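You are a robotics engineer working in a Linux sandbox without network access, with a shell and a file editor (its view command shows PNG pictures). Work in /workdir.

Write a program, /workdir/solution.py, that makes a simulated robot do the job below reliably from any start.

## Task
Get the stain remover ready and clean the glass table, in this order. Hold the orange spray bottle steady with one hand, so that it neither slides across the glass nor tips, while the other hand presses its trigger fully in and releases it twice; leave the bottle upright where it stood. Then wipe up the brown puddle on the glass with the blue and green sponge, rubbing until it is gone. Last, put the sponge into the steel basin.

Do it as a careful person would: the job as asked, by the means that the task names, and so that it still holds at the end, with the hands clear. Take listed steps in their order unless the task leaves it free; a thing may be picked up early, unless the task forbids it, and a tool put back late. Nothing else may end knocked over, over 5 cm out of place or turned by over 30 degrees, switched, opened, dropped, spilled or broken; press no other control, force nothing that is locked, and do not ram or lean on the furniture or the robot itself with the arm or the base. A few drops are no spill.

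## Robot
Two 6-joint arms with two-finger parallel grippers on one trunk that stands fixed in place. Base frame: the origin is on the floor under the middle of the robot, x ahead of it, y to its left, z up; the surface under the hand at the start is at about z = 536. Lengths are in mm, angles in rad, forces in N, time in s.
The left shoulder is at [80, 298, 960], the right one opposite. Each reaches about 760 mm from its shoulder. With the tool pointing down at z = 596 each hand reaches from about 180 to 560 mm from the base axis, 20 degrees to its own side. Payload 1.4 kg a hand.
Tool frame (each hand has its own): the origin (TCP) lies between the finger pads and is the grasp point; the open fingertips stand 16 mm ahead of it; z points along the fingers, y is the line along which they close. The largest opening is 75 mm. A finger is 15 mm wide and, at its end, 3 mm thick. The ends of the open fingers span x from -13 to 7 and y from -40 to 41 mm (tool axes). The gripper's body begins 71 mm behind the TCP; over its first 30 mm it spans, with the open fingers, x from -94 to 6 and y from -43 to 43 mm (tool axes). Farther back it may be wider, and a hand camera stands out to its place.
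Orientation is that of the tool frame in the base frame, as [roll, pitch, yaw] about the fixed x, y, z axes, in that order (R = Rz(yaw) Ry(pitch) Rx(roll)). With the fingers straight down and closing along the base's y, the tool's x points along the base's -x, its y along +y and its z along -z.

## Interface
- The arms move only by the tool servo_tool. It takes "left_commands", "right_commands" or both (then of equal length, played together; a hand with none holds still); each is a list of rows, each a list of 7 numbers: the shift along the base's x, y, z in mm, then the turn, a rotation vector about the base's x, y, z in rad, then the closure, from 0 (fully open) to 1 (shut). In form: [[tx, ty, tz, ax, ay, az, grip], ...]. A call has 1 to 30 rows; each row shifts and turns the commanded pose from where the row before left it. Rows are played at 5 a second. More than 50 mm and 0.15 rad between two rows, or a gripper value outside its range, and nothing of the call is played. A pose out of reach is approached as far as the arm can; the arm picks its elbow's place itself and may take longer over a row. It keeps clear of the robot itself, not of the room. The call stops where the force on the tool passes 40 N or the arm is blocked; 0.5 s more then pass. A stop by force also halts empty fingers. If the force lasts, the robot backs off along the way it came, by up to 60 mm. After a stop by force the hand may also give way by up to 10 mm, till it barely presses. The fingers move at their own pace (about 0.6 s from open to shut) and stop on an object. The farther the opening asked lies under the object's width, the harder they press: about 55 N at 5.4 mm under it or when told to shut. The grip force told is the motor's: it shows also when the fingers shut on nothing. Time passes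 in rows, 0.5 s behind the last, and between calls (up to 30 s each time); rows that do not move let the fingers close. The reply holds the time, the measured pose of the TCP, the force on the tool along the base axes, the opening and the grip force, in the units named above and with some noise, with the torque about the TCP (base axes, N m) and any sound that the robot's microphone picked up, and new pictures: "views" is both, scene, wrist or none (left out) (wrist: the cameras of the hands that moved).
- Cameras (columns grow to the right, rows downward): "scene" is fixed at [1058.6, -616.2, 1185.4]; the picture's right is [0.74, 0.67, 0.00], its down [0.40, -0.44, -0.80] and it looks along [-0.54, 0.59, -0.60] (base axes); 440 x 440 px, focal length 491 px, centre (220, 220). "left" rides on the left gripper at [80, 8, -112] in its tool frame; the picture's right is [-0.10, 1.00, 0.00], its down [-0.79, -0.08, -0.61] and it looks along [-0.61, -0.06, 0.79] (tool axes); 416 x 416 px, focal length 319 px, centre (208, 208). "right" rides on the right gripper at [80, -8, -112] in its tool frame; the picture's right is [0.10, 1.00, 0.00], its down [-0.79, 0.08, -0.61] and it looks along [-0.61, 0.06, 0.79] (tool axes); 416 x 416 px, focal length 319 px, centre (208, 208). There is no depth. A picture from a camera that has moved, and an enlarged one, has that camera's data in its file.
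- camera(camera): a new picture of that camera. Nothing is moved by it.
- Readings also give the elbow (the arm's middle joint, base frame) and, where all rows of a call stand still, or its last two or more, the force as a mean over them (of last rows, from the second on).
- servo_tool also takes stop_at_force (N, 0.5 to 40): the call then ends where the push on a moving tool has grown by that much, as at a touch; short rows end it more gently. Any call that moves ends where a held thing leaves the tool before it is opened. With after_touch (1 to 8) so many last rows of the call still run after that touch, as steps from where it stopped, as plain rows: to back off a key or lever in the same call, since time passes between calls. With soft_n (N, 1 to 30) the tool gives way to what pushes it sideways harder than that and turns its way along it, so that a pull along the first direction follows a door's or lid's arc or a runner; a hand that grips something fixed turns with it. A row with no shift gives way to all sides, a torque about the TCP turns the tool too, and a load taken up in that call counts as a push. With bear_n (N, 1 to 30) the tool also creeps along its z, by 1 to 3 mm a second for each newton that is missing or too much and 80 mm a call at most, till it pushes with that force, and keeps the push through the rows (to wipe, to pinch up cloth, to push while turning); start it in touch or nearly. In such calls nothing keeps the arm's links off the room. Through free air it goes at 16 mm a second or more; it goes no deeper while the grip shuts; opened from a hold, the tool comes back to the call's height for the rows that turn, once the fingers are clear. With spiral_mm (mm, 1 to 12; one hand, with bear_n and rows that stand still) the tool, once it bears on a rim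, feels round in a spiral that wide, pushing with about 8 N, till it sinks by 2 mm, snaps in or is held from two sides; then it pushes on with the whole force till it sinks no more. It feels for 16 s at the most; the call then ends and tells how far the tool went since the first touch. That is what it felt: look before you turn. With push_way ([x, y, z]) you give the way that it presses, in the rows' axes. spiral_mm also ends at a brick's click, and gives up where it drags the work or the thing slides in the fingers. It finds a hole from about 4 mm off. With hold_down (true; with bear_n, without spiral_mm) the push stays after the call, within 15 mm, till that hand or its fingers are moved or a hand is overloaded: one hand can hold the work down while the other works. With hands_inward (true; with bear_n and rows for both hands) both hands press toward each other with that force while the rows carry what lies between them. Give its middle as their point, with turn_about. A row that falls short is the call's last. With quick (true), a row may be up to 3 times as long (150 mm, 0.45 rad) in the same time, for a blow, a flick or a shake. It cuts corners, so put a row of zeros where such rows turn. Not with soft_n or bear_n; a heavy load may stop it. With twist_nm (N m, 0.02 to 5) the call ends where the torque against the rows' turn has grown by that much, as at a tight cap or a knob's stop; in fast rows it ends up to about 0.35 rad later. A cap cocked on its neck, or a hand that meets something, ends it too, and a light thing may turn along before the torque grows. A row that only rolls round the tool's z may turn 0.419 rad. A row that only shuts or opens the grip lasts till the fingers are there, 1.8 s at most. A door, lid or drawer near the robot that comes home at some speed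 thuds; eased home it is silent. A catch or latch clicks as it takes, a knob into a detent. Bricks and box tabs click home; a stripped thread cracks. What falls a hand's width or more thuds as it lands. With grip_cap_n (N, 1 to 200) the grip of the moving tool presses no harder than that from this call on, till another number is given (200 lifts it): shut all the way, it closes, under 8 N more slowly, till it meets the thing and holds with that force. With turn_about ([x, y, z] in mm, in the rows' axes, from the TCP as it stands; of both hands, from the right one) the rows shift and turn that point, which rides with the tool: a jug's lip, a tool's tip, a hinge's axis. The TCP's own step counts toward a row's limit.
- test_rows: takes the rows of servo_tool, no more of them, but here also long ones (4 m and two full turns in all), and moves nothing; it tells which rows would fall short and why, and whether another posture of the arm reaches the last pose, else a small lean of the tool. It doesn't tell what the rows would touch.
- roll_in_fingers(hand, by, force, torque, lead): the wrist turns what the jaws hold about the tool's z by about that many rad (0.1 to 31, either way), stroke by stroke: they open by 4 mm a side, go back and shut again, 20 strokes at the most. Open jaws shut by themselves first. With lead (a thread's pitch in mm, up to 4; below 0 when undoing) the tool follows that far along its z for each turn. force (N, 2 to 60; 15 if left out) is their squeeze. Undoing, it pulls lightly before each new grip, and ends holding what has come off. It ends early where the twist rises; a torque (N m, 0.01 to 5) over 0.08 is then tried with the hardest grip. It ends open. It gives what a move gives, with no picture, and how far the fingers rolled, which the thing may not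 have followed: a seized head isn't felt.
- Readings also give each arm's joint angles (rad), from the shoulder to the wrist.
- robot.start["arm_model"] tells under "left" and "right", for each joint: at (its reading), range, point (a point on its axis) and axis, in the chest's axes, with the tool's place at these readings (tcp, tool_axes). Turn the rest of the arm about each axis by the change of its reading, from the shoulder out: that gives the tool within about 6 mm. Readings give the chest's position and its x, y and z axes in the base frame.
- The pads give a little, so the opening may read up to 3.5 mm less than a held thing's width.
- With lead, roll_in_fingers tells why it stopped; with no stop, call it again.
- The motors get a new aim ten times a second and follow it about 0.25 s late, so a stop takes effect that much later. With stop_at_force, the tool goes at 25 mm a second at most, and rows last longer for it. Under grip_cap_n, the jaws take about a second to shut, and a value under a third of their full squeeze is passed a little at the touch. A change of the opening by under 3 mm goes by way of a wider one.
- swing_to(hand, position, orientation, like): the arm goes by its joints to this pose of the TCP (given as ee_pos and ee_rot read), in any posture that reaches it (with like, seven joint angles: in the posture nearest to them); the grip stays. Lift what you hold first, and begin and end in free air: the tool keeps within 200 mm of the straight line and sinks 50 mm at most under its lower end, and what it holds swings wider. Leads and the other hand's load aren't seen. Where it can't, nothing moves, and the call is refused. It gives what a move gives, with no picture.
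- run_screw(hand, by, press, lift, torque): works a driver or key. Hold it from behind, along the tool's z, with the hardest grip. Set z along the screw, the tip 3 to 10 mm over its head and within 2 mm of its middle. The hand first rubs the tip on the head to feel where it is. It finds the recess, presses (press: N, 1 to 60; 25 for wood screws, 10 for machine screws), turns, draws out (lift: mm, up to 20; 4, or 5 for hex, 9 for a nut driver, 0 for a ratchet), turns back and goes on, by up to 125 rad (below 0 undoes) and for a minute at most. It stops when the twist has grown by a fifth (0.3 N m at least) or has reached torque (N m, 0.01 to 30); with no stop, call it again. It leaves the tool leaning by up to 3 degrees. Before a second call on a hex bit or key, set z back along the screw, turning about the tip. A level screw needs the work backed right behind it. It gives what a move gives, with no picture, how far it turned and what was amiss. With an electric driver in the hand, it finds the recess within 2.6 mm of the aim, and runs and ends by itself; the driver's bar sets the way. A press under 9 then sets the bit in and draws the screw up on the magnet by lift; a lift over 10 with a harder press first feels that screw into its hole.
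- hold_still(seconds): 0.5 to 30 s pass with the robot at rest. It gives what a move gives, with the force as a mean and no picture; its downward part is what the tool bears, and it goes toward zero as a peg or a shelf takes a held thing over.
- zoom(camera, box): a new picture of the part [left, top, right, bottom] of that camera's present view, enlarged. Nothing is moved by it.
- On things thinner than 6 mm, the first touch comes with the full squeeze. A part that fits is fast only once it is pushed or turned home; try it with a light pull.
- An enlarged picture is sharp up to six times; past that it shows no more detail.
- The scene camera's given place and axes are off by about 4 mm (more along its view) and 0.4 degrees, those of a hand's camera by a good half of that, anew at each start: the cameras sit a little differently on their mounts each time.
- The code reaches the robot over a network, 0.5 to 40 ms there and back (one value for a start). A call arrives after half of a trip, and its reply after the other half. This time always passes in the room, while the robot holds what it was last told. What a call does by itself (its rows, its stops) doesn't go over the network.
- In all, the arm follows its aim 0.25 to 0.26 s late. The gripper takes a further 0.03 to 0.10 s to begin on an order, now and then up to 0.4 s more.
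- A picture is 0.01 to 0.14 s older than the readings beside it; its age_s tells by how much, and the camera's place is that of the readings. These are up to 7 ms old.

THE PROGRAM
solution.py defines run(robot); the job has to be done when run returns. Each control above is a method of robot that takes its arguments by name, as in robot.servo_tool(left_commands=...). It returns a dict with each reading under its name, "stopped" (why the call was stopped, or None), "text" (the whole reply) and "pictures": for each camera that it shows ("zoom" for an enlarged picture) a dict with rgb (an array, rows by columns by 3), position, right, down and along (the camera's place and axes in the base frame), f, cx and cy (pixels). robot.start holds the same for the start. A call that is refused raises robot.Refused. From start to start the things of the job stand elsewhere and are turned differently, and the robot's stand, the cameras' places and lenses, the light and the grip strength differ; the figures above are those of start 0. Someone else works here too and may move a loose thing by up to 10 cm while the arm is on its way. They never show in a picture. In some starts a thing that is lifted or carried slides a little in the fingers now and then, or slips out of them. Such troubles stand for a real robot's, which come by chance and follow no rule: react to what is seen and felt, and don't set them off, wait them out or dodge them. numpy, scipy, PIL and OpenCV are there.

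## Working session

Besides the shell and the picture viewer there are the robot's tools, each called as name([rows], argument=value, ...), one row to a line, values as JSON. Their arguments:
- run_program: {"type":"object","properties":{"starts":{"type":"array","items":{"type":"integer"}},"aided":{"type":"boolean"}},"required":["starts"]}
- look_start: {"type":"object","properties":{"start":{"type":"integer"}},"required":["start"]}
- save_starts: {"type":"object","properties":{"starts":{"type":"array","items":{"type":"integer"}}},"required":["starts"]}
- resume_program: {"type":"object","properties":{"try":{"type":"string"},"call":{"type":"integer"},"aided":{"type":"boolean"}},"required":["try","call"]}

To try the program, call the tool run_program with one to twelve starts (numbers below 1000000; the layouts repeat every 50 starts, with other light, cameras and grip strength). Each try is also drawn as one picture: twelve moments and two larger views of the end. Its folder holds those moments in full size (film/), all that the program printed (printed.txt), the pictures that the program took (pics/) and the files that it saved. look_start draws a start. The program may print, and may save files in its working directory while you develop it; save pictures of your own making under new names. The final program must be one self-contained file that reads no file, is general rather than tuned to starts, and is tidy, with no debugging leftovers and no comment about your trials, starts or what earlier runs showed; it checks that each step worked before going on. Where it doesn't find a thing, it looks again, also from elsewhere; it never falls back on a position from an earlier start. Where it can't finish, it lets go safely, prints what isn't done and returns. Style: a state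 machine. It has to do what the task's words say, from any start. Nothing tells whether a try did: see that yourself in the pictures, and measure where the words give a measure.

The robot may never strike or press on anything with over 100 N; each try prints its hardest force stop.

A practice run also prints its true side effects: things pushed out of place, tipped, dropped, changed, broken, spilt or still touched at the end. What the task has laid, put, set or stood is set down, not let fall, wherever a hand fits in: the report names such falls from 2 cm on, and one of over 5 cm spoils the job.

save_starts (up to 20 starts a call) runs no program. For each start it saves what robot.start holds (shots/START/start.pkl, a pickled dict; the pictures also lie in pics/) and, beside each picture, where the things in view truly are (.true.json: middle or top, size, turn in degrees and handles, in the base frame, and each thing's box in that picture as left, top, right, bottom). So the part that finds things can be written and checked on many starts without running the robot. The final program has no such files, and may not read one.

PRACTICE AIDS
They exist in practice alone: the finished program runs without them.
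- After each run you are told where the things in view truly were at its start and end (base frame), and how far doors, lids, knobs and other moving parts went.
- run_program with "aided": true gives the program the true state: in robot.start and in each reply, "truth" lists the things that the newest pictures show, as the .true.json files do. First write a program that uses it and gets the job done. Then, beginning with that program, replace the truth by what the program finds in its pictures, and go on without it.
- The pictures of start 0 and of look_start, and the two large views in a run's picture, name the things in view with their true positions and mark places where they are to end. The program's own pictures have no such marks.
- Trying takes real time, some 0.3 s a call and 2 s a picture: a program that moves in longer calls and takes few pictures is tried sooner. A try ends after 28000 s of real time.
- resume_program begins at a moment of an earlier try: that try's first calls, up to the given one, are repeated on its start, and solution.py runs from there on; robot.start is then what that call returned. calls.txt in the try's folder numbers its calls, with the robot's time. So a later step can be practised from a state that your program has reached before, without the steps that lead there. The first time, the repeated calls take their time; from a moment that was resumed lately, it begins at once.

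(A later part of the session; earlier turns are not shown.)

```bash
cd /workdir; for s in 27 1 18 24 22 5; do echo == $s; egrep "home|miss|~|Setback|!|Not done" runs/026_start$s/log.txt | sed 's/ L\[.*//' | cut -c1-170; done
```

```text
== 27
Setback while taking hold of the bottle: the left arm has no free route
     home left [-10.3   0.  210.8] z [0.87, 0.0, -0.5]  room0.78 gap32
     miss [ 1.7 -0.6  1.1] [ 0.3  0.2 -0.1]
       ~34 left rows7 B[402.0, -105.0, 648.0] 112.0 0 trig-0.0 open23.7 53.6
     home right [ -1.6  -7.1 150.4] z [-0.6, -0.3, -0.74] (+1, 48, 63,-10) m 7.1 room0.35 gap19
   ! call 62 stopped in row 1 (right hand): the force on the tool passed its limit at 40 N (the readings are from after the stop); the commanded pose is now the me
Setback while reaching for the trigger: the right arm stopped in row 1 (right hand): the force on the tool passed its limit at 40 N (the readings are from after the stop)
Setback while taking hold of the bottle: the left arm has no free route
     home left [ -9.2   0.  212.1] z [0.64, 0.0, -0.77]  room1.16 gap72
     miss [ 0.6 -1.1  0.9] [-0.2  0.3  0.1]
       ~107 left rows7 B[399.0, -101.0, 648.0] 110.0 0 trig-0.0 open23.4 54.0
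     home right [  3.3   3.2 164.5] z [-0.81, 0.41, -0.41] (+1, 24, 63, 10) m 7.5 room0.17 gap28
     miss [-1.1  0.5 -0.3] [ 0.2 -0.3  0.2]
       ~123 right rows3 B[399.0, -101.0, 648.0] 110.0 0 trig-0.0 open48.1 0.0
       ~124 right rows7 B[397.0, -104.0, 649.0] 104.0 2 trig15.8 open33.4 32.0
       ~125 right rows7 B[398.0, -102.0, 649.0] 109.0 1 trig-0.0 open47.3 0.3
       ~126 right rows7 B[397.0, -103.0, 649.0] 104.0 2 trig13.4 open33.1 31.9
       ~127 right rows7 B[398.0, -101.0, 649.0] 108.0 1 trig-0.0 open47.4 0.4
       ~129 right rows3 B[398.0, -101.0, 649.0] 109.0 1 trig-0.0 open75.0 0.1
       ~130 right rows6 B[398.0, -101.0, 649.0] 109.0 1 trig-0.0 open75.0 0.0
       ~132 left rows3 B[398.0, -99.0, 648.0] 109.0 0 trig-0.0 open74.5 0.0
       ~133 left rows6 B[398.0, -99.0, 648.0] 109.0 0 trig-0.0 open74.5 0.0
Not done: the puddle is not gone; the sponge is not in the basin.
== 1
     home right [  5.9   0.  214.5] z [-0.17, -0.0, -0.98]  room0.54 gap17
     miss [-1.3 -0.7 -0.5] [ 0.4  0.3 -0.2]
       ~25 right rows7 B[434.0, -18.0, 648.0] 135.0 0 trig-0.0 open24.0 50.6
     home left [ 13.7  -4.1 169.5] z [0.21, 0.82, -0.53] (+1, 32,-14, 20) m 6.7 room0.30 gap22
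     miss [-0.6 -0.2 -0.2] [-0.   0.   0.1]
       ~42 left rows7 B[433.0, -16.0, 649.0] 135.0 2 trig20.0 open55.4 41.2
       ~43 left rows7 B[430.0, -15.0, 649.0] 135.0 1 trig-0.0 open72.7 0.6
       ~44 left rows7 B[432.0, -16.0, 649.0] 135.0 2 trig20.0 open55.5 41.9
       ~45 left rows7 B[431.0, -16.0, 649.0] 135.0 1 trig-0.0 open71.9 0.4
       ~46 left rows1 B[431.0, -16.0, 649.0] 135.0 1 trig-0.0 open71.9 0.4
       ~47 left rows3 B[431.0, -16.0, 649.0] 135.0 1 trig-0.0 open74.9 0.1
       ~48 left rows6 B[431.0, -16.0, 649.0] 135.0 1 trig-0.0 open74.9 0.1
       ~50 right rows3 B[432.0, -18.0, 648.0] 135.0 0 trig-0.0 open74.4 0.1
       ~51 right rows6 B[432.0, -18.0, 648.0] 135.0 0 trig-0.0 open74.4 0.1
Not done: the puddle is not gone; the sponge is not in the basin.
== 18
     home right [  5.    0.  214.6] z [0.0, 0.0, -1.0]  room0.36 gap31
     miss [ 0.  -0.1  1.8] [0.1 0.3 0. ]
       ~27 right rows7 B[445.0, -39.0, 648.0] 78.0 0 trig-0.0 open23.8 53.9
     home left [ 12.3   4.5 159.1] z [-0.49, 0.69, -0.53] (+1, 32, 35, -0) m 7.5 room0.19 gap25
     miss [ 1.3  0.3 -0.7] [ 0.3  0.3 -0.8]
       ~38 left rows3 B[445.0, -39.0, 648.0] 78.0 0 trig-0.0 open63.8 0.0
       ~39 left rows7 B[443.0, -38.0, 649.0] 74.0 0 trig20.0 open47.3 43.1
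       ~40 left rows7 B[445.0, -37.0, 648.0] 77.0 0 trig-0.0 open64.3 0.1
       ~41 left rows7 B[444.0, -38.0, 648.0] 73.0 0 trig20.0 open47.2 42.0
       ~42 left rows7 B[445.0, -37.0, 648.0] 77.0 0 trig-0.0 open63.8 0.0
       ~44 left rows3 B[445.0, -37.0, 648.0] 77.0 0 trig-0.0 open74.7 0.0
       ~45 left rows6 B[445.0, -37.0, 648.0] 77.0 0 trig-0.0 open74.7 0.0
       ~47 right rows3 B[445.0, -37.0, 648.0] 77.0 0 trig-0.0 open75.1 0.1
       ~48 right rows6 B[445.0, -37.0, 648.0] 77.0 0 trig-0.0 open75.1 0.0
Not done: the puddle is not gone; the sponge is not in the basin.
== 24
     home left [  7.5   0.  214. ] z [-0.5, -0.0, -0.87]  room0.37 gap49
     miss [ 0.6  0.4 -0.3] [-0.1 -0.2  0.2]
       ~33 left rows7 B[448.0, -118.0, 648.0] -81.0 0 trig-0.0 open23.6 47.0
     home right [  7.6  -5.8 161.6] z [-0.73, -0.63, -0.28] (+1, 16, 49, -0) m 7.5 room0.16 gap16
   ! text 38 servo_tool right hand out of reach, approached as far as the arm can: row 1 (row 1: the arm would meet the other arm; short by 3.0 mm and 0.0 rad)
   ! text 39 servo_tool right hand out of reach, approached as far as the arm can: row 1 (row 1: the arm would meet the other arm; short by 15.0 mm and 0.017 rad)
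   ! text 40 servo_tool right hand out of reach, approached as far as the arm can: row 1 (row 1: the arm would meet the other arm; short by 15.0 mm and 0.017 rad)
   ! text 41 servo_tool right hand out of reach, approached as far as the arm can: row 1 (row 1: the arm would meet the other arm; short by 16.0 mm and 0.017 rad)
   ! text 42 servo_tool right hand out of reach, approached as far as the arm can: row 1 (row 1: the arm would meet the other arm; short by 16.0 mm and 0.017 rad)
   ! text 43 servo_tool right hand out of reach, approached as far as the arm can: row 1 (row 1: the arm would meet the other arm; short by 16.0 mm and 0.017 rad)
   ! text 44 servo_tool right hand out of reach, approached as far as the arm can: row 1 (row 1: the arm would meet the other arm; short by 16.0 mm and 0.017 rad)
   ! text 46 servo_tool right hand out of reach, approached as far as the arm can: row 1 (row 1: the arm would meet the other arm; short by 8.0 mm and 0.017 rad)
Setback while reaching for the trigger: the right arm fell short
Setback while taking hold of the bottle: the right hand does not see the orange thing where it was
     home left [  8.8   0.  212.8] z [-0.77, -0.0, -0.64]  room0.88 gap70
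     miss [ 1.   0.3 -0.3] [-0.6 -0.   0. ]
       ~103 left rows7 B[449.0, -118.0, 648.0] -81.0 0 trig-0.0 open23.9 48.4
     home right [ 10.2   0.3 140. ] z [-0.57, -0.82, -0.07] (-1,  4, 35,-10) m 7.4 room0.09 gap16
     miss [ 0.2 -1.  -0.8] [-0.2  0.1  0.4]
       ~114 right rows3 B[449.0, -118.0, 648.0] -81.0 0 trig-0.0 open62.1 0.0
       ~115 right rows7 B[447.0, -119.0, 649.0] -80.0 0 trig20.0 open43.2 38.9
       ~116 right rows7 B[445.0, -120.0, 649.0] -80.0 0 trig-0.0 open62.6 0.0
       ~117 right rows7 B[445.0, -120.0, 649.0] -80.0 1 trig20.0 open42.9 45.3
       ~118 right rows7 B[444.0, -121.0, 649.0] -80.0 1 trig-0.0 open62.3 0.1
       ~120 right rows3 B[444.0, -121.0, 649.0] -80.0 1 trig-0.0 open74.8 0.1
       ~121 right rows6 B[444.0, -121.0, 649.0] -80.0 0 trig-0.0 open74.8 0.1
       ~123 left rows3 B[443.0, -120.0, 648.0] -80.0 0 trig-0.0 open75.0 0.2
       ~124 left rows6 B[443.0, -120.0, 648.0] -80.0 0 trig-0.0 open75.0 0.1
Not done: the puddle is not gone; the sponge is not in the basin.
== 22
     home left [  8.2   0.  213.5] z [-0.64, -0.0, -0.77]  room0.04 gap62
     miss [-0.2  0.9  0.2] [-0.2  0.1  0.1]
       ~28 left rows7 B[562.0, 96.0, 648.0] 56.0 0 trig-0.0 open23.7 51.9
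     home right [  9.8   1.4 139.6] z [-0.35, 0.92, -0.14] (-1,  8, 21,-10) m 7.4 room0.23 gap18
     miss [ 0.4  0.6 -0.3] [ 0.2 -0.  -0. ]
       ~41 right rows3 B[562.0, 96.0, 648.0] 57.0 0 trig-0.0 open66.9 0.1
       ~42 right rows7 B[564.0, 98.0, 648.0] 56.0 0 trig20.0 open45.5 41.0
       ~43 right rows7 B[566.0, 99.0, 648.0] 57.0 0 trig-0.0 open67.1 0.1
       ~44 right rows7 B[566.0, 97.0, 648.0] 56.0 0 trig20.0 open37.5 41.8
       ~45 right rows7 B[571.0, 99.0, 649.0] 57.0 1 trig-0.0 open66.4 0.0
Setback while working the trigger: the trigger did not go fully in
     home right [  8.8   0.  212.8] z [-0.77, -0.0, -0.64]  room0.48 gap48
       ~72 right rows2 B[573.0, 98.0, 648.0] 57.0 0 trig-0.0 open74.8 0.0
       ~74 right rows5 B[573.0, 98.0, 648.0] 57.0 0 trig-0.0 open74.8 0.0
       ~75 right rows1 B[573.0, 98.0, 648.0] 57.0 0 trig-0.0 open74.8 0.1
       ~76 right rows1 B[573.0, 98.0, 648.0] 57.0 0 trig-0.0 open74.8 0.0
     miss [0.9 0.9 0.2] [-0.1  0.4 -0.1]
       ~78 right rows1 B[573.0, 98.0, 648.0] 57.0 0 trig-0.0 open74.8 0.1
       ~79 right rows7 B[573.0, 99.0, 648.0] 57.0 0 trig-0.0 open23.9 51.4
     home left [  9.8   1.4 139.6] z [-0.35, 0.92, -0.14] (-1,  8, 21,-10) m 7.4 room0.04 gap12
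       ~84 left rows2 B[573.0, 99.0, 648.0] 57.0 0 trig-0.0 open74.7 0.0
       ~85 left rows1 B[573.0, 99.0, 648.0] 57.0 0 trig-0.0 open74.7 0.1
       ~87 left rows3 B[573.0, 99.0, 648.0] 57.0 0 trig-0.0 open74.7 0.0
       ~89 left rows3 B[573.0, 99.0, 648.0] 57.0 0 trig-0.0 open74.7 0.1
     miss [-0.2 -0.2  0.2] [-0.6 -0.1  0.2]
       ~91 left rows3 B[573.0, 99.0, 648.0] 57.0 0 trig-0.0 open66.6 0.1
       ~92 left rows7 B[571.0, 100.0, 648.0] 57.0 0 trig20.0 open44.4 40.6
       ~93 left rows7 B[573.0, 99.0, 649.0] 57.0 0 trig-0.0 open66.6 0.0
       ~95 left rows3 B[573.0, 99.0, 649.0] 57.0 0 trig-0.0 open74.8 0.0
       ~96 left rows6 B[573.0, 99.0, 649.0] 57.0 0 trig-0.0 open74.8 0.0
       ~98 right rows3 B[573.0, 99.0, 648.0] 57.0 0 trig-0.0 open74.8 0.1
       ~99 right rows6 B[573.0, 99.0, 648.0] 57.0 0 trig-0.0 open74.8 0.0
Not done: the puddle is not gone; the sponge is not in the basin.
== 5
     home right [  7.5   0.  214. ] z [-0.5, -0.0, -0.87]  room0.27 gap59
     miss [-0.7 -0.3 -0.5] [ 0.  -0.  -0.1]
       ~28 right rows7 B[509.0, -32.0, 649.0] -51.0 0 trig-0.0 open23.9 51.0
     home left [  8.3  -5.2 139.2] z [-0.36, -0.93, -0.07] (-1,  4, 21,-10) m 7.5 room0.25 gap21
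     miss [-0.8 -1.3  1.1] [-0.3  0.  -0.1]
       ~47 left rows3 B[509.0, -32.0, 649.0] -51.0 0 trig-0.0 open66.2 0.0
       ~48 left rows7 B[509.0, -33.0, 649.0] -50.0 1 trig20.0 open46.4 44.3
       ~49 left rows7 B[511.0, -35.0, 648.0] -51.0 0 trig-0.0 open66.6 0.1
       ~50 left rows7 B[510.0, -33.0, 649.0] -51.0 0 trig20.0 open44.9 44.6
       ~51 left rows7 B[514.0, -35.0, 648.0] -51.0 0 trig-0.0 open66.8 0.0
       ~53 left rows3 B[514.0, -35.0, 648.0] -51.0 0 trig-0.0 open74.7 0.0
       ~54 left rows6 B[514.0, -35.0, 648.0] -51.0 0 trig-0.0 open74.7 0.1
       ~56 right rows3 B[514.0, -35.0, 648.0] -51.0 0 trig-0.0 open75.1 0.0
       ~57 right rows6 B[514.0, -35.0, 648.0] -51.0 0 trig-0.0 open75.1 0.0
Not done: the puddle is not gone; the sponge is not in the basin.
```

```bash
cd /workdir; ls; wc -l src/*; cat build.sh; cat src/00_head* src/10_geometry* src/20_arm*
```

```text
__pycache__
a.png
build.sh
dev
m0.png
m1.png
m2.png
pics
rect.py
runs
shots
solution.py
src
start0
summ.py
    7 src/00_head.py
  101 src/10_geometry.py
  198 src/20_arm.py
  350 src/30_vision.py
  131 src/40_finding.py
  275 src/50_motion.py
  156 src/60_grasps.py
  131 src/62_sponge.py
  150 src/65_scout.py
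  321 src/70_job.py
 1820 total
#!/bin/bash
cd /workdir; cat "$@" > solution.py; python3 -m py_compile solution.py
"""Prime a spray bottle with two hands, wipe up a puddle with a sponge and put the sponge into a basin.

The scene camera finds the things. Each hand then homes in with its own camera by fitting the thing's outline,
which also tells how far the soft arm lies from where it reads. The job itself is the state machine `Job`.
Lengths are in mm, angles in rad and forces in N, in the robot's base frame unless told otherwise.
"""

import collections
import contextlib
import enum
import functools
import itertools
import operator
import re
from dataclasses import dataclass, replace

import cv2
import numpy as np
from scipy.optimize import least_squares
from scipy.spatial import ConvexHull
from scipy.spatial.distance import cdist
from scipy.spatial.transform import Rotation

TABLE_Z = 536.0
X, Y, UP = np.eye(3)
last = operator.itemgetter(-1)


# --------------------------------------------------------------------------- geometry

def pose(rotation=None, position=(0, 0, 0)):
    """A 4 x 4 rigid transform."""
    result = np.eye(4)
    if rotation is not None:
        result[:3, :3] = rotation
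    result[:3, 3] = position
    return result


def turn(vector):
    return Rotation.from_rotvec(np.asarray(vector, float)).as_matrix()


def turn_between(first, second):
    """The rotation vector that takes the first pose's axes to the second's."""
    return Rotation.from_matrix(second[:3, :3] @ first[:3, :3].T).as_rotvec()


def tool_axes(z, x):
    return np.column_stack([x, np.cross(z, x), z])


def apply(transform, points):
    return np.asarray(points, float) @ transform[:3, :3].T + transform[:3, 3]


def swung(transform, pivot, first, second, share=1.0):
    """The pose turned about the pivot by this share of the turn that takes the first direction to the second."""
    axis = np.cross(first, second)
    size = np.linalg.norm(axis) + 1e-12
    rotation = turn(share * np.arctan2(size, np.dot(first, second)) * axis / size)
    return pose(rotation, pivot - rotation @ pivot) @ transform


def shifted(transform, offset):
    return pose(transform[:3, :3], transform[:3, 3] + offset)


def backed(tool, distance):
    """The tool pose drawn back along its fingers."""
    return shifted(tool, -distance * tool[:3, 2])


def raised(transform, height):
    return shifted(transform, height * UP)


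def standing(x, y, yaw):
    return pose(turn(yaw * UP), (x, y, TABLE_Z))


def pointing_down(position, yaw=0.0):
    return pose(turn(yaw * UP) @ tool_axes(-UP, -X), position)


def levelled(place, pivot):
    """Where a thing stands on the table, if it shows at this place to a camera that leans about the pivot."""
    upright = swung(place, pivot, place[:3, 2], UP)
    return standing(*upright[:2, 3], heading(upright))


def heading(transform):
    return np.arctan2(transform[1, 0], transform[0, 0])


def between(first, second, share):
    return pose(turn(share * turn_between(first, second)) @ first[:3, :3],
                first[:3, 3] + share * (second[:3, 3] - first[:3, 3]))


def distance(first, second):
    return float(np.linalg.norm(first[:3, 3] - second[:3, 3]))


def angle(first, second):
    return float(np.linalg.norm(turn_between(first, second)))


# --------------------------------------------------------------------------- arm model

JOINTS = [0, 1, 3, 4, 5, 6]
OPEN = 75.0


def hand_balls(opening, side):
    """Balls (x, y, z, radius) that cover a hand, in its tool frame; the first four are the fingertips."""
    finger = [(1, 2, 10, 7), (-4, 3, -4, 11), (-4, 6, -26, 12), (-26, 6, -28, 12),
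              (-8, 14, -55, 17), (-42, 14, -56, 17), (-78, 14, -62, 17)]
    balls = [(x, s * (opening / 2 + y), z, r) for x, y, z, r in finger for s in (-1, 1)]
    balls += [(x, y, -82, 20) for x in (-12, -44, -76) for y in (-25, 25)]
    balls += [(-44, 0, -115, 32), (-82, 0, -104, 18), (-44, 0, -160, 35),
              (15, 0, -128, 10), (48, 4 * side, -127, 12), (85, 8 * side, -126, 19)]
    return np.array(balls, float)


class Arm:
    """Closed-form kinematics of one arm: base yaw, three pitch joints, wrist yaw and roll."""

    UPPER, FORE, FORE_BEND = 264.0, 252.2, np.arctan2(60, 245)
    SHOULDER, LINK, WRIST = 20.0, 74.0, np.array([-44.0, 0.0, -166.3])

    def __init__(self, start, name):
        model = start["arm_model"][name]
        self.side = 1 if name == "left" else -1
        self.low, self.high = np.array(model["range"])[JOINTS].T
        self.root = np.array(start["chest position"]) + [*model["point"][0][:2], 0.0]

    def solve(self, tool):
        """The joint angles for a tool pose, and the room (rad) left to limits and full stretch."""
        x, z = tool[:3, 0], tool[:3, 2]
        wrist = apply(tool, self.WRIST) - self.root
        azimuth = np.arctan2(wrist[1], wrist[0])
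        out = np.array([np.cos(azimuth), np.sin(azimuth), 0.0])
        pitch = np.arctan2(-z[2], z @ out)
        yaw = np.arcsin(np.clip(z[1] * out[0] - z[0] * out[1], -1, 1))
        reach = np.hypot(wrist[0], wrist[1]) - self.SHOULDER - self.LINK * np.cos(pitch)
        rise = wrist[2] + self.LINK * np.sin(pitch)
        span = np.hypot(reach, rise)
        a, b = self.UPPER, self.FORE
        shoulder = np.pi / 2 - np.arctan2(rise, reach) - np.arccos(
            np.clip((a * a + span * span - b * b) / (2 * a * span), -1, 1))
        elbow = self.FORE_BEND + np.arccos(np.clip((span * span - a * a - b * b) / (2 * a * b), -1, 1))
        under = -np.sin(pitch) * out - np.cos(pitch) * UP
        roll = np.arctan2(np.cross(under, x) @ z, under @ x)
        q = np.array([-self.side * azimuth, shoulder, elbow, pitch - shoulder - elbow + np.pi / 2,
                      np.pi / 2 + self.side * yaw, -self.side * roll])
        room = min((q - self.low).min(), (self.high - q).min(), (a + b - span) / 100, 1.45 - abs(yaw))
        return q, room

    def nearest(self, tool):
        """The joint angles for a tool pose, which may lean a little at the edge of the reach; else None."""
        q, room = self.solve(tool)
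        if room > 0.04:
            return q

        def misfit(trial):
            reached = self.tool(trial)
            return np.concatenate([reached[:3, 3] - tool[:3, 3], 40 * turn_between(reached, tool)])

        low, high = self.low + 0.04, self.high - 0.04
        low[2] = self.FORE_BEND + 0.16
        fit = least_squares(misfit, np.clip(q, low, high), bounds=(low, high))
        return fit.x if np.linalg.norm(fit.fun) < 10 else None

    def chain(self, q):
        """The tool pose, and the shoulder, elbow, forearm corner, wrist motors as points."""
        azimuth = -self.side * q[0]
        out = np.array([np.cos(azimuth), np.sin(azimuth), 0.0])
        left = np.array([-out[1], out[0], 0.0])

        def along(pitch):
            return np.cos(pitch) * out - np.sin(pitch) * UP

        fore = q[1] + q[2] - np.pi / 2
        pitch, yaw, roll = fore + q[3], self.side * (q[4] - np.pi / 2), -self.side * q[5]
        shoulder = self.root + self.SHOULDER * out
        elbow = shoulder + self.UPPER * along(q[1] - np.pi / 2)
        bend = elbow + self.FORE * along(fore - self.FORE_BEND)
        wrist = bend + self.LINK * along(pitch)
        z, under = np.cos(yaw) * along(pitch) + np.sin(yaw) * left, along(pitch + np.pi / 2)
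        axes = tool_axes(z, np.cos(roll) * under + np.sin(roll) * np.cross(z, under))
        corner = bend - 200 * along(fore)
        return pose(axes, wrist - axes @ self.WRIST), (shoulder, elbow, corner, bend, wrist - 40 * under)

    def tool(self, q):
        return self.chain(q)[0]

    def slack(self, q):
        """How far (rad) friction lets each joint trail its aim; at the shoulder that grows with the reach."""
        reach = np.linalg.norm((apply(self.tool(q), self.WRIST) - self.root)[:2])
        return np.array([3.0, 3.6 + 0.0225 * reach, 6.5, 3.3, 3.0, 5.0]) / 1000

    def inward(self, place):
        """The level direction from this place toward the shoulder."""
        way = (self.root - place[:3, 3]) * [1, 1, 0]
        return way / np.linalg.norm(way)

    def balls(self, q, opening=OPEN, load=None):
        """Balls that cover the hand, what it holds (given in the tool frame) and the links."""
        tool, (shoulder, elbow, corner, bend, motor) = self.chain(q)
        hand = hand_balls(opening, self.side)
        if load is not None:
            hand = np.vstack([hand, load])
        links = [(*motor, 40), (*bend, 46), (*elbow, 52)]
        links += [(*(bend + s * (corner - bend)), 40) for s in (0.25, 0.5, 0.75, 1.0)]
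        links += [(*(elbow + s * (shoulder - elbow)), 48) for s in (0.25, 0.5)]
        return np.vstack([placed(tool, hand), links])


def placed(transform, balls):
    return np.column_stack([apply(transform, balls[:, :3]), balls[:, 3]])


def gaps(balls, obstacles):
    """How far each obstacle ball is from the nearest of these balls."""
    return (cdist(balls[:, :3], obstacles[:, :3]) - balls[:, None, 3]).min(0) - obstacles[:, 3]


def clearances(balls, obstacles):
    """The room to each obstacle ball, and then to the table, its sides and the robot's chest and column."""
    centres, radii = balls[:, :3], balls[:, 3]
    table = centres[:, 2] - TABLE_Z
    sides = 560 - np.abs(centres[:, 1])
    chest = np.linalg.norm(np.maximum(np.abs(centres - (20, 0, 838)) - (150, 430, 38), 0), axis=1)
    column = np.hypot(centres[:, 0], centres[:, 1]) - 85
    return np.concatenate([gaps(balls, obstacles), [(room - radii).min() for room in (table, sides, chest, column)]])


def unblocked(eye, points, balls):
    """Which points show from the eye past these balls."""
    rays, centres = points - eye, balls[:, :3] - eye
    outside = np.linalg.norm(centres, axis=1) > balls[:, 3] + 5
    shares = np.clip(rays @ centres.T / (rays ** 2).sum(1)[:, None], 0, 1)
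    misses = np.linalg.norm(shares[..., None] * rays[:, None] - centres, axis=2)
    return ~((misses < balls[:, 3]) & outside).any(1)


def plan_routes(arm, begin, end, obstacles, opening, load, margin=25.0):
    """Routes from begin to end that keep clear of the obstacles, each as joint angles in small steps.

    An obstacle that is nearer than the margin to an end of the route may be that near close to this end.
    """
    def clearance(q):
        return clearances(arm.balls(q, opening, load), obstacles)

    def leg(first, second):
        steps = int(np.abs(second - first).max() / 0.04) + 1
        return [first + (second - first) * k / steps for k in range(1, steps + 1)]

    ends = [(arm.tool(q), clearance(q)) for q in (begin, end)]

    def is_clear(q):
        tool = arm.tool(q)
        needed = np.min([room - 2 + 0.15 * distance(tool, at) for at, room in ends], axis=0)
        return (clearance(q) >= np.minimum(needed, margin)).all()

    def near(tool, height, inwards):
        for inward in inwards:
            q, room = arm.solve(shifted(tool, height * UP + inward * arm.inward(tool)))
            if room > 0.05:
                return [q]
        return []

    def over(*heights):
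        return [q for (at, _), height in zip(ends, heights) if height for q in near(at, height, (0, 40, 80))]

    def grow(tree, target):
        """Extends the nearest branch toward the target as far as that is clear, and gives the branch."""
        branch = min(tree, key=lambda stops: np.linalg.norm(stops[-1] - target))
        steps = list(itertools.takewhile(is_clear, leg(branch[-1], target)))
        tree += [[*branch, q] for q in steps[::-4]]
        return [*branch, *steps[-1:]]

    def shortened(stops):
        """The fewest of these stops, without the first and the last, that keep the route clear."""
        reach = next(k for k in range(len(stops) - 1, 0, -1) if k == 1 or all(map(is_clear, leg(stops[0], stops[k]))))
        return [] if reach == len(stops) - 1 else [stops[reach], *shortened(stops[reach:])]

    def detours():
        yield from (over(*heights) for heights in ((0, 0), (0, 60), (60, 0), (60, 60)))
        for inward, shares in itertools.product((50, -50, 100, -100, 150), ([0.5], [0.25, 0.75])):
            yield [q for s in shares for q in near(arm.tool(begin + s * (end - begin)), 0, [inward])]
        yield from (over(*heights) for heights in ((0, 130), (130, 0), (130, 130), (220, 220), (300, 300)))
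        chance, trees = np.random.default_rng(0), ([[begin]], [[end]])
        for attempt in range(1500):
            target = begin + chance.uniform(-0.1, 1.1) * (end - begin) + chance.normal(0, 0.2 + attempt % 500 / 1200, 6)
            if arm.solve(arm.tool(target))[1] > 0.1 and (np.clip(target, arm.low, arm.high) == target).all():
                first = grow(trees[attempt % 2], target)
                second = grow(trees[1 - attempt % 2], first[-1])
                if np.allclose(first[-1], second[-1]):
                    yield shortened(second + first[-2::-1] if attempt % 2 else first + second[-2::-1])

    for stops in detours():
        path = [q for a, b in itertools.pairwise([begin, *stops, end]) for q in leg(a, b)]
        if all(map(is_clear, [*stops, *path[::2], *path[1::2]])):
            yield path
```

```bash
cd /workdir; cat src/50_motion* src/60_grasps*
```

```text
# --------------------------------------------------------------------------- moving

class Setback(Exception):
    """A step did not work out; it may be tried again."""


@dataclass
class Load:
    """What a hand holds, and the tool's pose in that thing's frame."""

    shape: Shape
    grasp: np.ndarray

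    @property
    def balls(self):
        return placed(np.linalg.inv(self.grasp), self.shape.balls)


class Hand:
    """Drives one arm and its camera.

    The joints stick, so each is aimed past its goal by its slack. The tool lies off its reading by `twist` and
    `shift`, which the camera measures; all poses given to a hand or told by it have that error taken out.
    """

    FINEST_STEP = np.array([1.2, 1.2, 2.0, 2.5, 3.0, 6.0]) / 1000

    def __init__(self, rig, name):
        self.rig, self.name = rig, name
        self.arm = Arm(rig.robot.start, name)
        self.command, self.closure = self.reported, 0.0
        self.twist, self.shift = np.eye(3), np.zeros(3)
        self.load, self.tried = None, []
        self.camera = Camera(rig.robot.start["pictures"][name])
        self.mount = np.linalg.inv(self.reported) @ self.camera.place
        self.mount_errors = [(np.zeros(3), 0.01)]

    @property
    def reported(self):
        reading = self.rig.reading
        return pose(Rotation.from_euler("xyz", reading[self.name + "_ee_rot"]).as_matrix(),
                    reading[self.name + "_ee_pos"])

    @property
    def tool(self):
        return pose(self.twist @ self.reported[:3, :3], self.reported[:3, 3] + self.shift)

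    @property
    def q(self):
        return self.arm.solve(self.reported)[0]

    @property
    def opening(self):
        return self.rig.reading[self.name + "_opening"]

    @property
    def squeeze(self):
        return self.rig.reading[self.name + "_grip_force"]

    @property
    def cargo(self):
        return None if self.load is None else self.load.balls

    def holds(self):
        return self.squeeze > 3 and self.opening > held_width(self.load.shape) - 6

    def balls(self):
        return self.arm.balls(self.arm.solve(self.tool)[0], self.opening, self.cargo)

    def as_read(self, tool):
        return pose(self.twist.T @ tool[:3, :3], tool[:3, 3] - self.shift)

    def room(self, tool):
        return self.arm.solve(self.as_read(tool))[1]

    def rows(self, aims, closures):
        """The robot's arguments for going on from the commanded pose through these poses."""
        return {self.name + "_commands": [np.round([*(aim - begin)[:3, 3], *turn_between(begin, aim), closure], 6).tolist()
                                          for begin, aim, closure in zip([self.command, *aims], aims, closures)]}

    def play(self, aims, closures, retries=4, **options):
        """Commands these tool poses, as the robot reads them, one a row.

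        The robot also stops for a held thing that has only eased off a pad for a moment; the move then goes on.
        Where it stops or falls short, it takes up its commanded pose anew from where the arm is.
        """
        steps = []
        for begin, aim, closure in zip([self.command, *aims], aims, closures):
            count = int(max(distance(begin, aim) / 48, angle(begin, aim) / 0.145)) + 1
            steps += [(between(begin, aim, k / count), closure) for k in range(1, count + 1)]
        for first in range(0, len(steps), 30):
            part = steps[first:first + 30]
            reply = self.rig.call("servo_tool", **self.rows(*zip(*part)), **options)
            stop, (aim, self.closure) = reply["stopped"], part[-1]
            self.command = self.reported if stop or "out of reach" in reply["text"] else aim
            eased = re.search(r"row (\d+).*left the tool", stop or "")
            if eased and retries and (self.load is None or self.holds()):
                self.play(*zip(*steps[first + int(eased[1]) - 1:]), retries - 1, **options)
                return
            if stop or distance(self.command, aim) > 20:
                raise Setback(f"the {self.name} arm {stop or 'fell short'}")

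    def follow(self, path, closures=None, touching=False, lead=1.0, **options):
        """Takes the arm through these joint angles, one set a row, each aimed `lead` times its slack ahead.

        In free air, where the joints come to rest tells what the robot truly holds as its commanded pose.
        """
        goal, way, aims = self.q, np.zeros(6), []
        for q in path:
            moves = np.abs(q - goal) > self.FINEST_STEP
            goal, way, slack = np.where(moves, q, goal), np.where(moves, np.sign(q - goal), way), self.arm.slack(q)
            aims.append(np.clip(goal + lead * way * slack, self.arm.low, self.arm.high))
        self.play([self.arm.tool(aim) for aim in aims], closures or [self.closure] * len(aims), **options)
        if not touching:
            held = self.q + np.where(way != 0, way * slack, np.clip(aims[-1] - self.q, -slack, slack))
            self.command = between(self.command, self.arm.tool(held), 0.3)

    def joints_for(self, tool):
        q = self.arm.nearest(self.as_read(tool))
        if q is None:
            raise Setback(f"the {self.name} arm does not reach there")
        return q

    def glide(self, goal, step=10.0, tolerance=None, touching=False):
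        """Moves in a straight line and, with a tolerance (mm), corrects till it is there."""
        begin = self.tool
        count = int(max(distance(begin, goal) / step, angle(begin, goal) / 0.1)) + 1
        path = [self.joints_for(between(begin, goal, k / count)) for k in range(1, count + 1)]
        self.follow(path, touching=touching)
        aim = self.arm.tool(path[-1])
        for attempt in range(6 if tolerance else 0):
            if max(distance(self.reported, aim), 60 * angle(self.reported, aim)) < tolerance + 0.35 * attempt:
                break
            self.follow(path[-1:], lead=0.9)

    def withdraw(self, offset):
        """Moves straight by the offset, or by as much of it as the arm reaches."""
        for share in (1.0, 0.7, 0.4):
            if self.arm.nearest(shifted(self.reported, share * offset)) is not None:
                self.glide(shifted(self.tool, share * offset))
                return

    def can_follow(self, path):
        """Whether the robot, which keeps clear of itself, takes the arm along these joint angles."""
        aims = [self.arm.tool(q) for q in path[::-(len(path) // 30 + 1)][::-1]]
        return "short" not in self.rig.call("test_rows", **self.rows(aims, [self.closure] * len(aims)))["text"]

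    def route(self, goal, obstacles):
        """Joint angles in small steps that lead to the goal past the obstacles, or None."""
        try:
            end = self.joints_for(goal)
        except Setback:
            return None
        paths = plan_routes(self.arm, self.q, end, obstacles - [*self.shift, 0], self.opening, self.cargo)
        return next(filter(self.can_follow, itertools.islice(paths, 6)), None)

    def travel_to_first(self, goals, obstacles):
        """Moves to the first of these goals that has a route clear of the obstacles and the other arm, and gives it."""
        obstacles = np.vstack([obstacles, self.rig.other(self).balls()])
        for goal in goals[:15]:
            path = self.route(goal, obstacles)
            if path:
                self.follow(path[1:-3:2] + path[-3:])
                return goal
        raise Setback(f"the {self.name} arm has no free route")

    def travel(self, goal, obstacles):
        self.travel_to_first([goal], obstacles)

    def rest(self):
        """Aims each joint where it is, so that its friction holds it either way."""
        self.play([self.reported], [self.closure])

    def set_jaws(self, opening, force=None):
        options, rows = ({}, 3) if force is None else ({"grip_cap_n": force}, 7)
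        self.play([self.command] * rows, [closure_for(opening)] * rows, **options)

    def check_mount(self, picture):
        """Notes how far the open fingers show from where the camera's stated place puts them."""
        view, tool = View(picture), self.reported
        view.seen[int(view.project(apply(tool, (7, 0, -22)))[1]):] = 0
        spread = np.array([3, 3, 3, 0.001, 0.001, 0.001])
        place, found = fit_shape(fingers_shape(self.opening), view, tool, spread, (10, 6, 4, 3))
        self.mount_errors.append((apply(np.linalg.inv(tool), place[:3, 3]), found ** 4))

    def eye_at(self, tool):
        errors, weights = zip(*self.mount_errors)
        return tool @ shifted(self.mount, -np.average(errors, 0, weights))

    def look(self):
        picture = self.rig.picture("camera", camera=self.name)
        if self.opening > OPEN - 3 and len(self.mount_errors) < 6:
            self.check_mount(picture)
        view = View(picture)
        view.place = self.eye_at(self.tool)
        view.hide(self.tool, hand_solids(self.opening), 0.02)
        view.hide_balls(self.rig.other(self).balls())
        if self.load:
            view.hide(self.tool @ np.linalg.inv(self.load.grasp), self.load.shape.solids, 0.04)
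        return view

    def facing(self, tool, point, share):
        """The tool pose turned by this share of what brings the point into the free middle of the hand's picture."""
        eye = self.eye_at(tool)
        return swung(tool, eye[:3, 3], eye[:3, :3] @ (0, -0.18, 1), point - eye[:3, 3], share)

    def recognise(self, shape, guess, view=None, roughly=True):
        """The place at which the hand sees a thing, of which it has a rough or a close guess."""
        view = view or self.look()
        if roughly:
            place, score = max((fit_shape(shape, view, start, np.array([12, 12, 12, 0.06, 0.06, 0.08]))
                                for start in (guess, slide_onto(shape, view, guess, 70))), key=last)
        else:
            place, score = fit_shape(shape, view, guess, np.array([3, 3, 3, 0.02, 0.02, 0.02]), (12, 8, 5, 4, 3, 3))
        if score < 0.6:
            raise Setback(f"the {self.name} hand does not see the {shape.tint} thing where it was")
        return place

    def correct(self, seen, place):
        """Takes the hand to lie so that a thing which shows at `seen` is at `place`."""
        tool = place @ np.linalg.inv(seen) @ self.tool
        self.twist, self.shift = tool[:3, :3] @ self.reported[:3, :3].T, tool[:3, 3] - self.reported[:3, 3]

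    def forget_error(self):
        self.twist, self.shift = np.eye(3), np.zeros(3)

    def level_on(self, seen):
        """Corrects the hand's lean and height by a thing that stands on the table, and gives the thing's place."""
        place = levelled(seen, self.tool[:3, 3])
        self.correct(seen, place)
        return place


def closure_for(opening):
    return float(np.clip(1 - opening / OPEN, 0, 1))


class Rig:
    """The robot with its newest readings."""

    def __init__(self, robot):
        self.robot = robot
        self.reading = dict(robot.start)
        self.camera = Camera(robot.start["pictures"]["scene"])
        self.left, self.right = Hand(self, "left"), Hand(self, "right")
        self.hands = (self.left, self.right)

    def other(self, hand):
        return self.right if hand is self.left else self.left

    def call(self, control, **arguments):
        try:
            reply = getattr(self.robot, control)(**arguments)
        except self.robot.Refused as refusal:
            raise Setback(f"{control} was refused: {refusal}") from refusal
        self.reading.update(reply)
        return reply

    def picture(self, control, **arguments):
        return next(iter(self.call(control, **arguments)["pictures"].values()))

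    def look(self, around=None, radius=0.0):
        """The scene camera's view, or its part within the radius of a point, without what the arms hide."""
        if around is None:
            picture = self.picture("camera", camera="scene")
        else:
            half = np.clip(radius * self.camera.focal / self.camera.depth(around), 30, self.camera.size.min() / 2)
            middle = np.clip(self.camera.project(around), half, self.camera.size - half)
            picture = self.picture("zoom", camera="scene", box=[*(middle - half).tolist(), *(middle + half).tolist()])
        view = View(picture, fixed=True)
        for hand in self.hands:
            view.hide_balls(hand.balls() + [0, 0, 0, 6])
        return view


# --------------------------------------------------------------------------- grasps on the bottle

HEAD_WIDTH = 24.0
TRIGGER_PIVOT, TRIGGER_TURN = np.array([34.5, 0, 203]), np.radians(20)
TRIGGER_FACE = np.array([(12.1 - drop / 6.5, y, -28.5 - drop) for drop in (0, 6.5, 13, 19.5) for y in (-6, 0, 6)])
HOLD_STANDOFF, PINCH_STANDOFF = 50.0, 45.0
LEAST_MARGIN, AMPLE_MARGIN = 2.0, 7.5


@dataclass
class Grasp:
    """A tool pose in a thing's own frame, and how good it is (higher is better)."""

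    tool: np.ndarray
    merit: float


@dataclass
class Pinch(Grasp):
    """A grasp round trigger and neck: its way toward the trigger, and its widths before and after the press."""

    across: np.ndarray
    released: float
    pressed: float


def head_holds():
    """Holds across the spray head, from above, from behind or from the front."""
    for degrees, flip, ahead in itertools.product(range(-90, 91, 10), (1, -1), (-22, -14, -6, 5, 17, 28, 37)):
        if flip * degrees <= 10:
            pitch = np.radians(degrees)
            z = np.sin(pitch) * X - np.cos(pitch) * UP
            x = flip * (np.cos(pitch) * X + np.sin(pitch) * UP)
            spot = np.array([ahead, 0, 209 + ahead / 8]) - 5 * z
            yield Grasp(pose(tool_axes(z, x), spot), -abs(flip * degrees + 15) / 50 - abs(ahead + degrees / 10) / 15)


def pad_margin(points):
    """How far these points (tool frame) lie inside the outline of a finger's face."""
    x, z = points[..., 0], points[..., 2]
    return np.minimum(np.minimum(16 - z, 7 - x), (x + 5 + 0.83 * (16 - z)) / 1.3)


@functools.cache
def finger_face():
    """Points (tool frame) on the face and along the outer edges of the finger on the +y side, when it is shut."""
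    def inner(z):
        return np.interp(z, (-40, -20, 16), (3, 2, 0))

    def outer(z):
        return np.interp(z, (-40, -20, 16), (17, 8, 3))

    face = [(x, inner(z), z) for z in range(16, -57, -6) for x in (*range(7, z - 21, -8), z - 21)]
    return np.array(face + [(x, outer(z), z) for z in range(16, -39, -6) for x in (7, z - 21)])


@functools.cache
def bottle_walls():
    """The planes that bound shoulder, nozzle, head and tail, which a pinch must not touch."""
    body, nozzle, head, tail = (BOTTLE.solids[k] for k in (0, 4, -2, -1))
    return [np.unique(ConvexHull(solid).equations.round(2), axis=0)
            for solid in (body[body[:, 2] > 100], nozzle, head, tail)]


def pinch_axes(camera, slope, swing, roll):
    """The axes of a hand that comes from the bottle's left, and the way from its rear finger to its front one."""
    turned = Rotation.from_euler("yxz", [-roll, slope, -swing], degrees=True).as_matrix()
    return turned @ tool_axes(-Y, camera * UP), turned @ X


@functools.cache
def seat_pinch(camera, slope, swing, roll):
    """Where fingers that lie so cover trigger and neck and have the most room to the rest; None if there is little."""
    axes, across = pinch_axes(camera, slope, swing, roll)
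    spots = np.array([height * UP - depth * axes[:, 2] for height in range(141, 169, 2) for depth in range(-10, 13, 2)])
    back = -across * (1, 1, 0) / np.hypot(*across[:2])
    neck = np.array([back * (16.4 if z > 161 else 13.5) + z * UP for z in range(142, 180, 4)])

    def touch(points, way, middle=slice(None)):
        margins = pad_margin((points - spots[:, None]) @ axes)
        covered = margins >= np.minimum(-3, margins.max(1, keepdims=True))
        return margins[:, middle].max(1), np.where(covered, (points - spots[:, None]) @ way, -np.inf).max(1)

    def room(middle, opening):
        points = middle + np.vstack([finger_face() * (1, s, 1) + s * opening / 2 * Y for s in (-1, 1)]) @ axes.T
        return min((points @ wall[:, :3].T + wall[:, 3]).max(1).min() for wall in bottle_walls())

    ridge = TRIGGER_FACE[:, 1] == 0
    on_neck, rears = touch(neck, -across)
    on_trigger, fronts = touch(TRIGGER_PIVOT + TRIGGER_FACE, across, ridge)
    on_pressed, presseds = touch(TRIGGER_PIVOT + TRIGGER_FACE @ turn(TRIGGER_TURN * Y).T, across, ridge)
    covers = np.minimum(np.min([on_neck - 1, on_trigger, on_pressed], 0), AMPLE_MARGIN)
    best, pinch = LEAST_MARGIN, None
    for margin, spot, rear, front, pressed in zip(covers, spots, rears, fronts, presseds):
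        for reach, opening in ((pressed, pressed + rear), (front, front + rear), (front, OPEN)):
            if margin > best:
                margin = min(margin, room(spot + (reach - rear) / 2 * across, opening))
        if margin > best:
            merit = -45 / margin - abs(roll) / 12 - max(0, abs(swing) - 15) / 5 - abs(slope) / 30
            best, pinch = margin, Pinch(pose(axes, spot + (front - rear) / 2 * across), merit,
                                        across, front + rear, pressed + rear)
    return pinch


def trigger_pinches(hand, bottle):
    """Pinches from either side that the hand may reach, with one finger before the trigger and one behind the neck."""
    swings, rolls = range(-21, 64, 7), range(-20, 21, 10)
    camera_above = itertools.product([1], range(-16, 57, 8), swings, rolls)
    camera_below = itertools.product([-1], range(-16, 21, 4), swings, rolls)
    for lie, mirror in itertools.product([*camera_above, *camera_below], (np.eye(3), np.diag([1, -1, 1]))):
        axes = mirror @ pinch_axes(*lie)[0] @ mirror
        pinch = hand.room(bottle @ pose(axes, (14, 0, 157))) > -0.05 and seat_pinch(*lie)
        if pinch:
            yield replace(pinch, tool=pose(axes, mirror @ pinch.tool[:3, 3]), across=mirror @ pinch.across)


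def reachable(hand, grasps, place, standoff, opening, obstacles, least_room=0.04, least_gap=12):
    """The grasps that this hand can approach and take, best first, each with its balls and its score."""
    result = []
    for grasp in grasps:
        tool = place @ grasp.tool
        room = hand.room(tool)
        if room > least_room and (outer_room := hand.room(backed(tool, standoff))) > -0.15:
            q = hand.arm.solve(tool)[0]
            balls = hand.arm.balls(q, opening)
            swept = np.vstack([balls[4:], balls[4:] - [*standoff * tool[:3, 2], 0]])
            gap = min(clearances(swept, obstacles).min(), gaps(balls[:4], obstacles).min())
            if gap > least_gap:
                crossing = max(0.0, q[0] - 0.8)
                repeats = sum(distance(tool, old) < 30 and angle(tool, old) < 0.25 for old in hand.tried)
                ease = 14 * min(room, 0.3) + 6 * min(outer_room, 0.05) - 30 / min(gap, 35)
                result.append((grasp, balls, grasp.merit + ease - 8 * crossing - 4 * repeats))
    return sorted(result, key=last, reverse=True)


def pinches_beside(presser, bottle, obstacles):
    return reachable(presser, trigger_pinches(presser, bottle), bottle, PINCH_STANDOFF, OPEN, obstacles, 0.015, 5)


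def teamed(holding, pinches):
    """The pinches that keep clear of the holding arm's balls, each with its score beside them."""
    spaced = ((pinch, score, gaps(holding, balls).min()) for pinch, balls, score in pinches)
    return [(pinch, score - 45 / min(gap, 22)) for pinch, score, gap in spaced if gap > 4]


def plan_pumping(rig, bottle, obstacles):
    """Ways to share the work, best first: (holding hand, hold, pressing hand, pinch)."""
    plans = []
    for holder in rig.hands:
        presser = rig.other(holder)
        holds = reachable(holder, head_holds(), bottle, HOLD_STANDOFF, HEAD_WIDTH, obstacles, 0.015)
        pinches = pinches_beside(presser, bottle, obstacles) if holds else []
        plans += [(holder, hold, presser, pinch, score + more)
                  for hold, balls, score in holds for pinch, more in teamed(balls, pinches)]
    return [plan[:-1] for plan in sorted(plans, key=last, reverse=True)]
```

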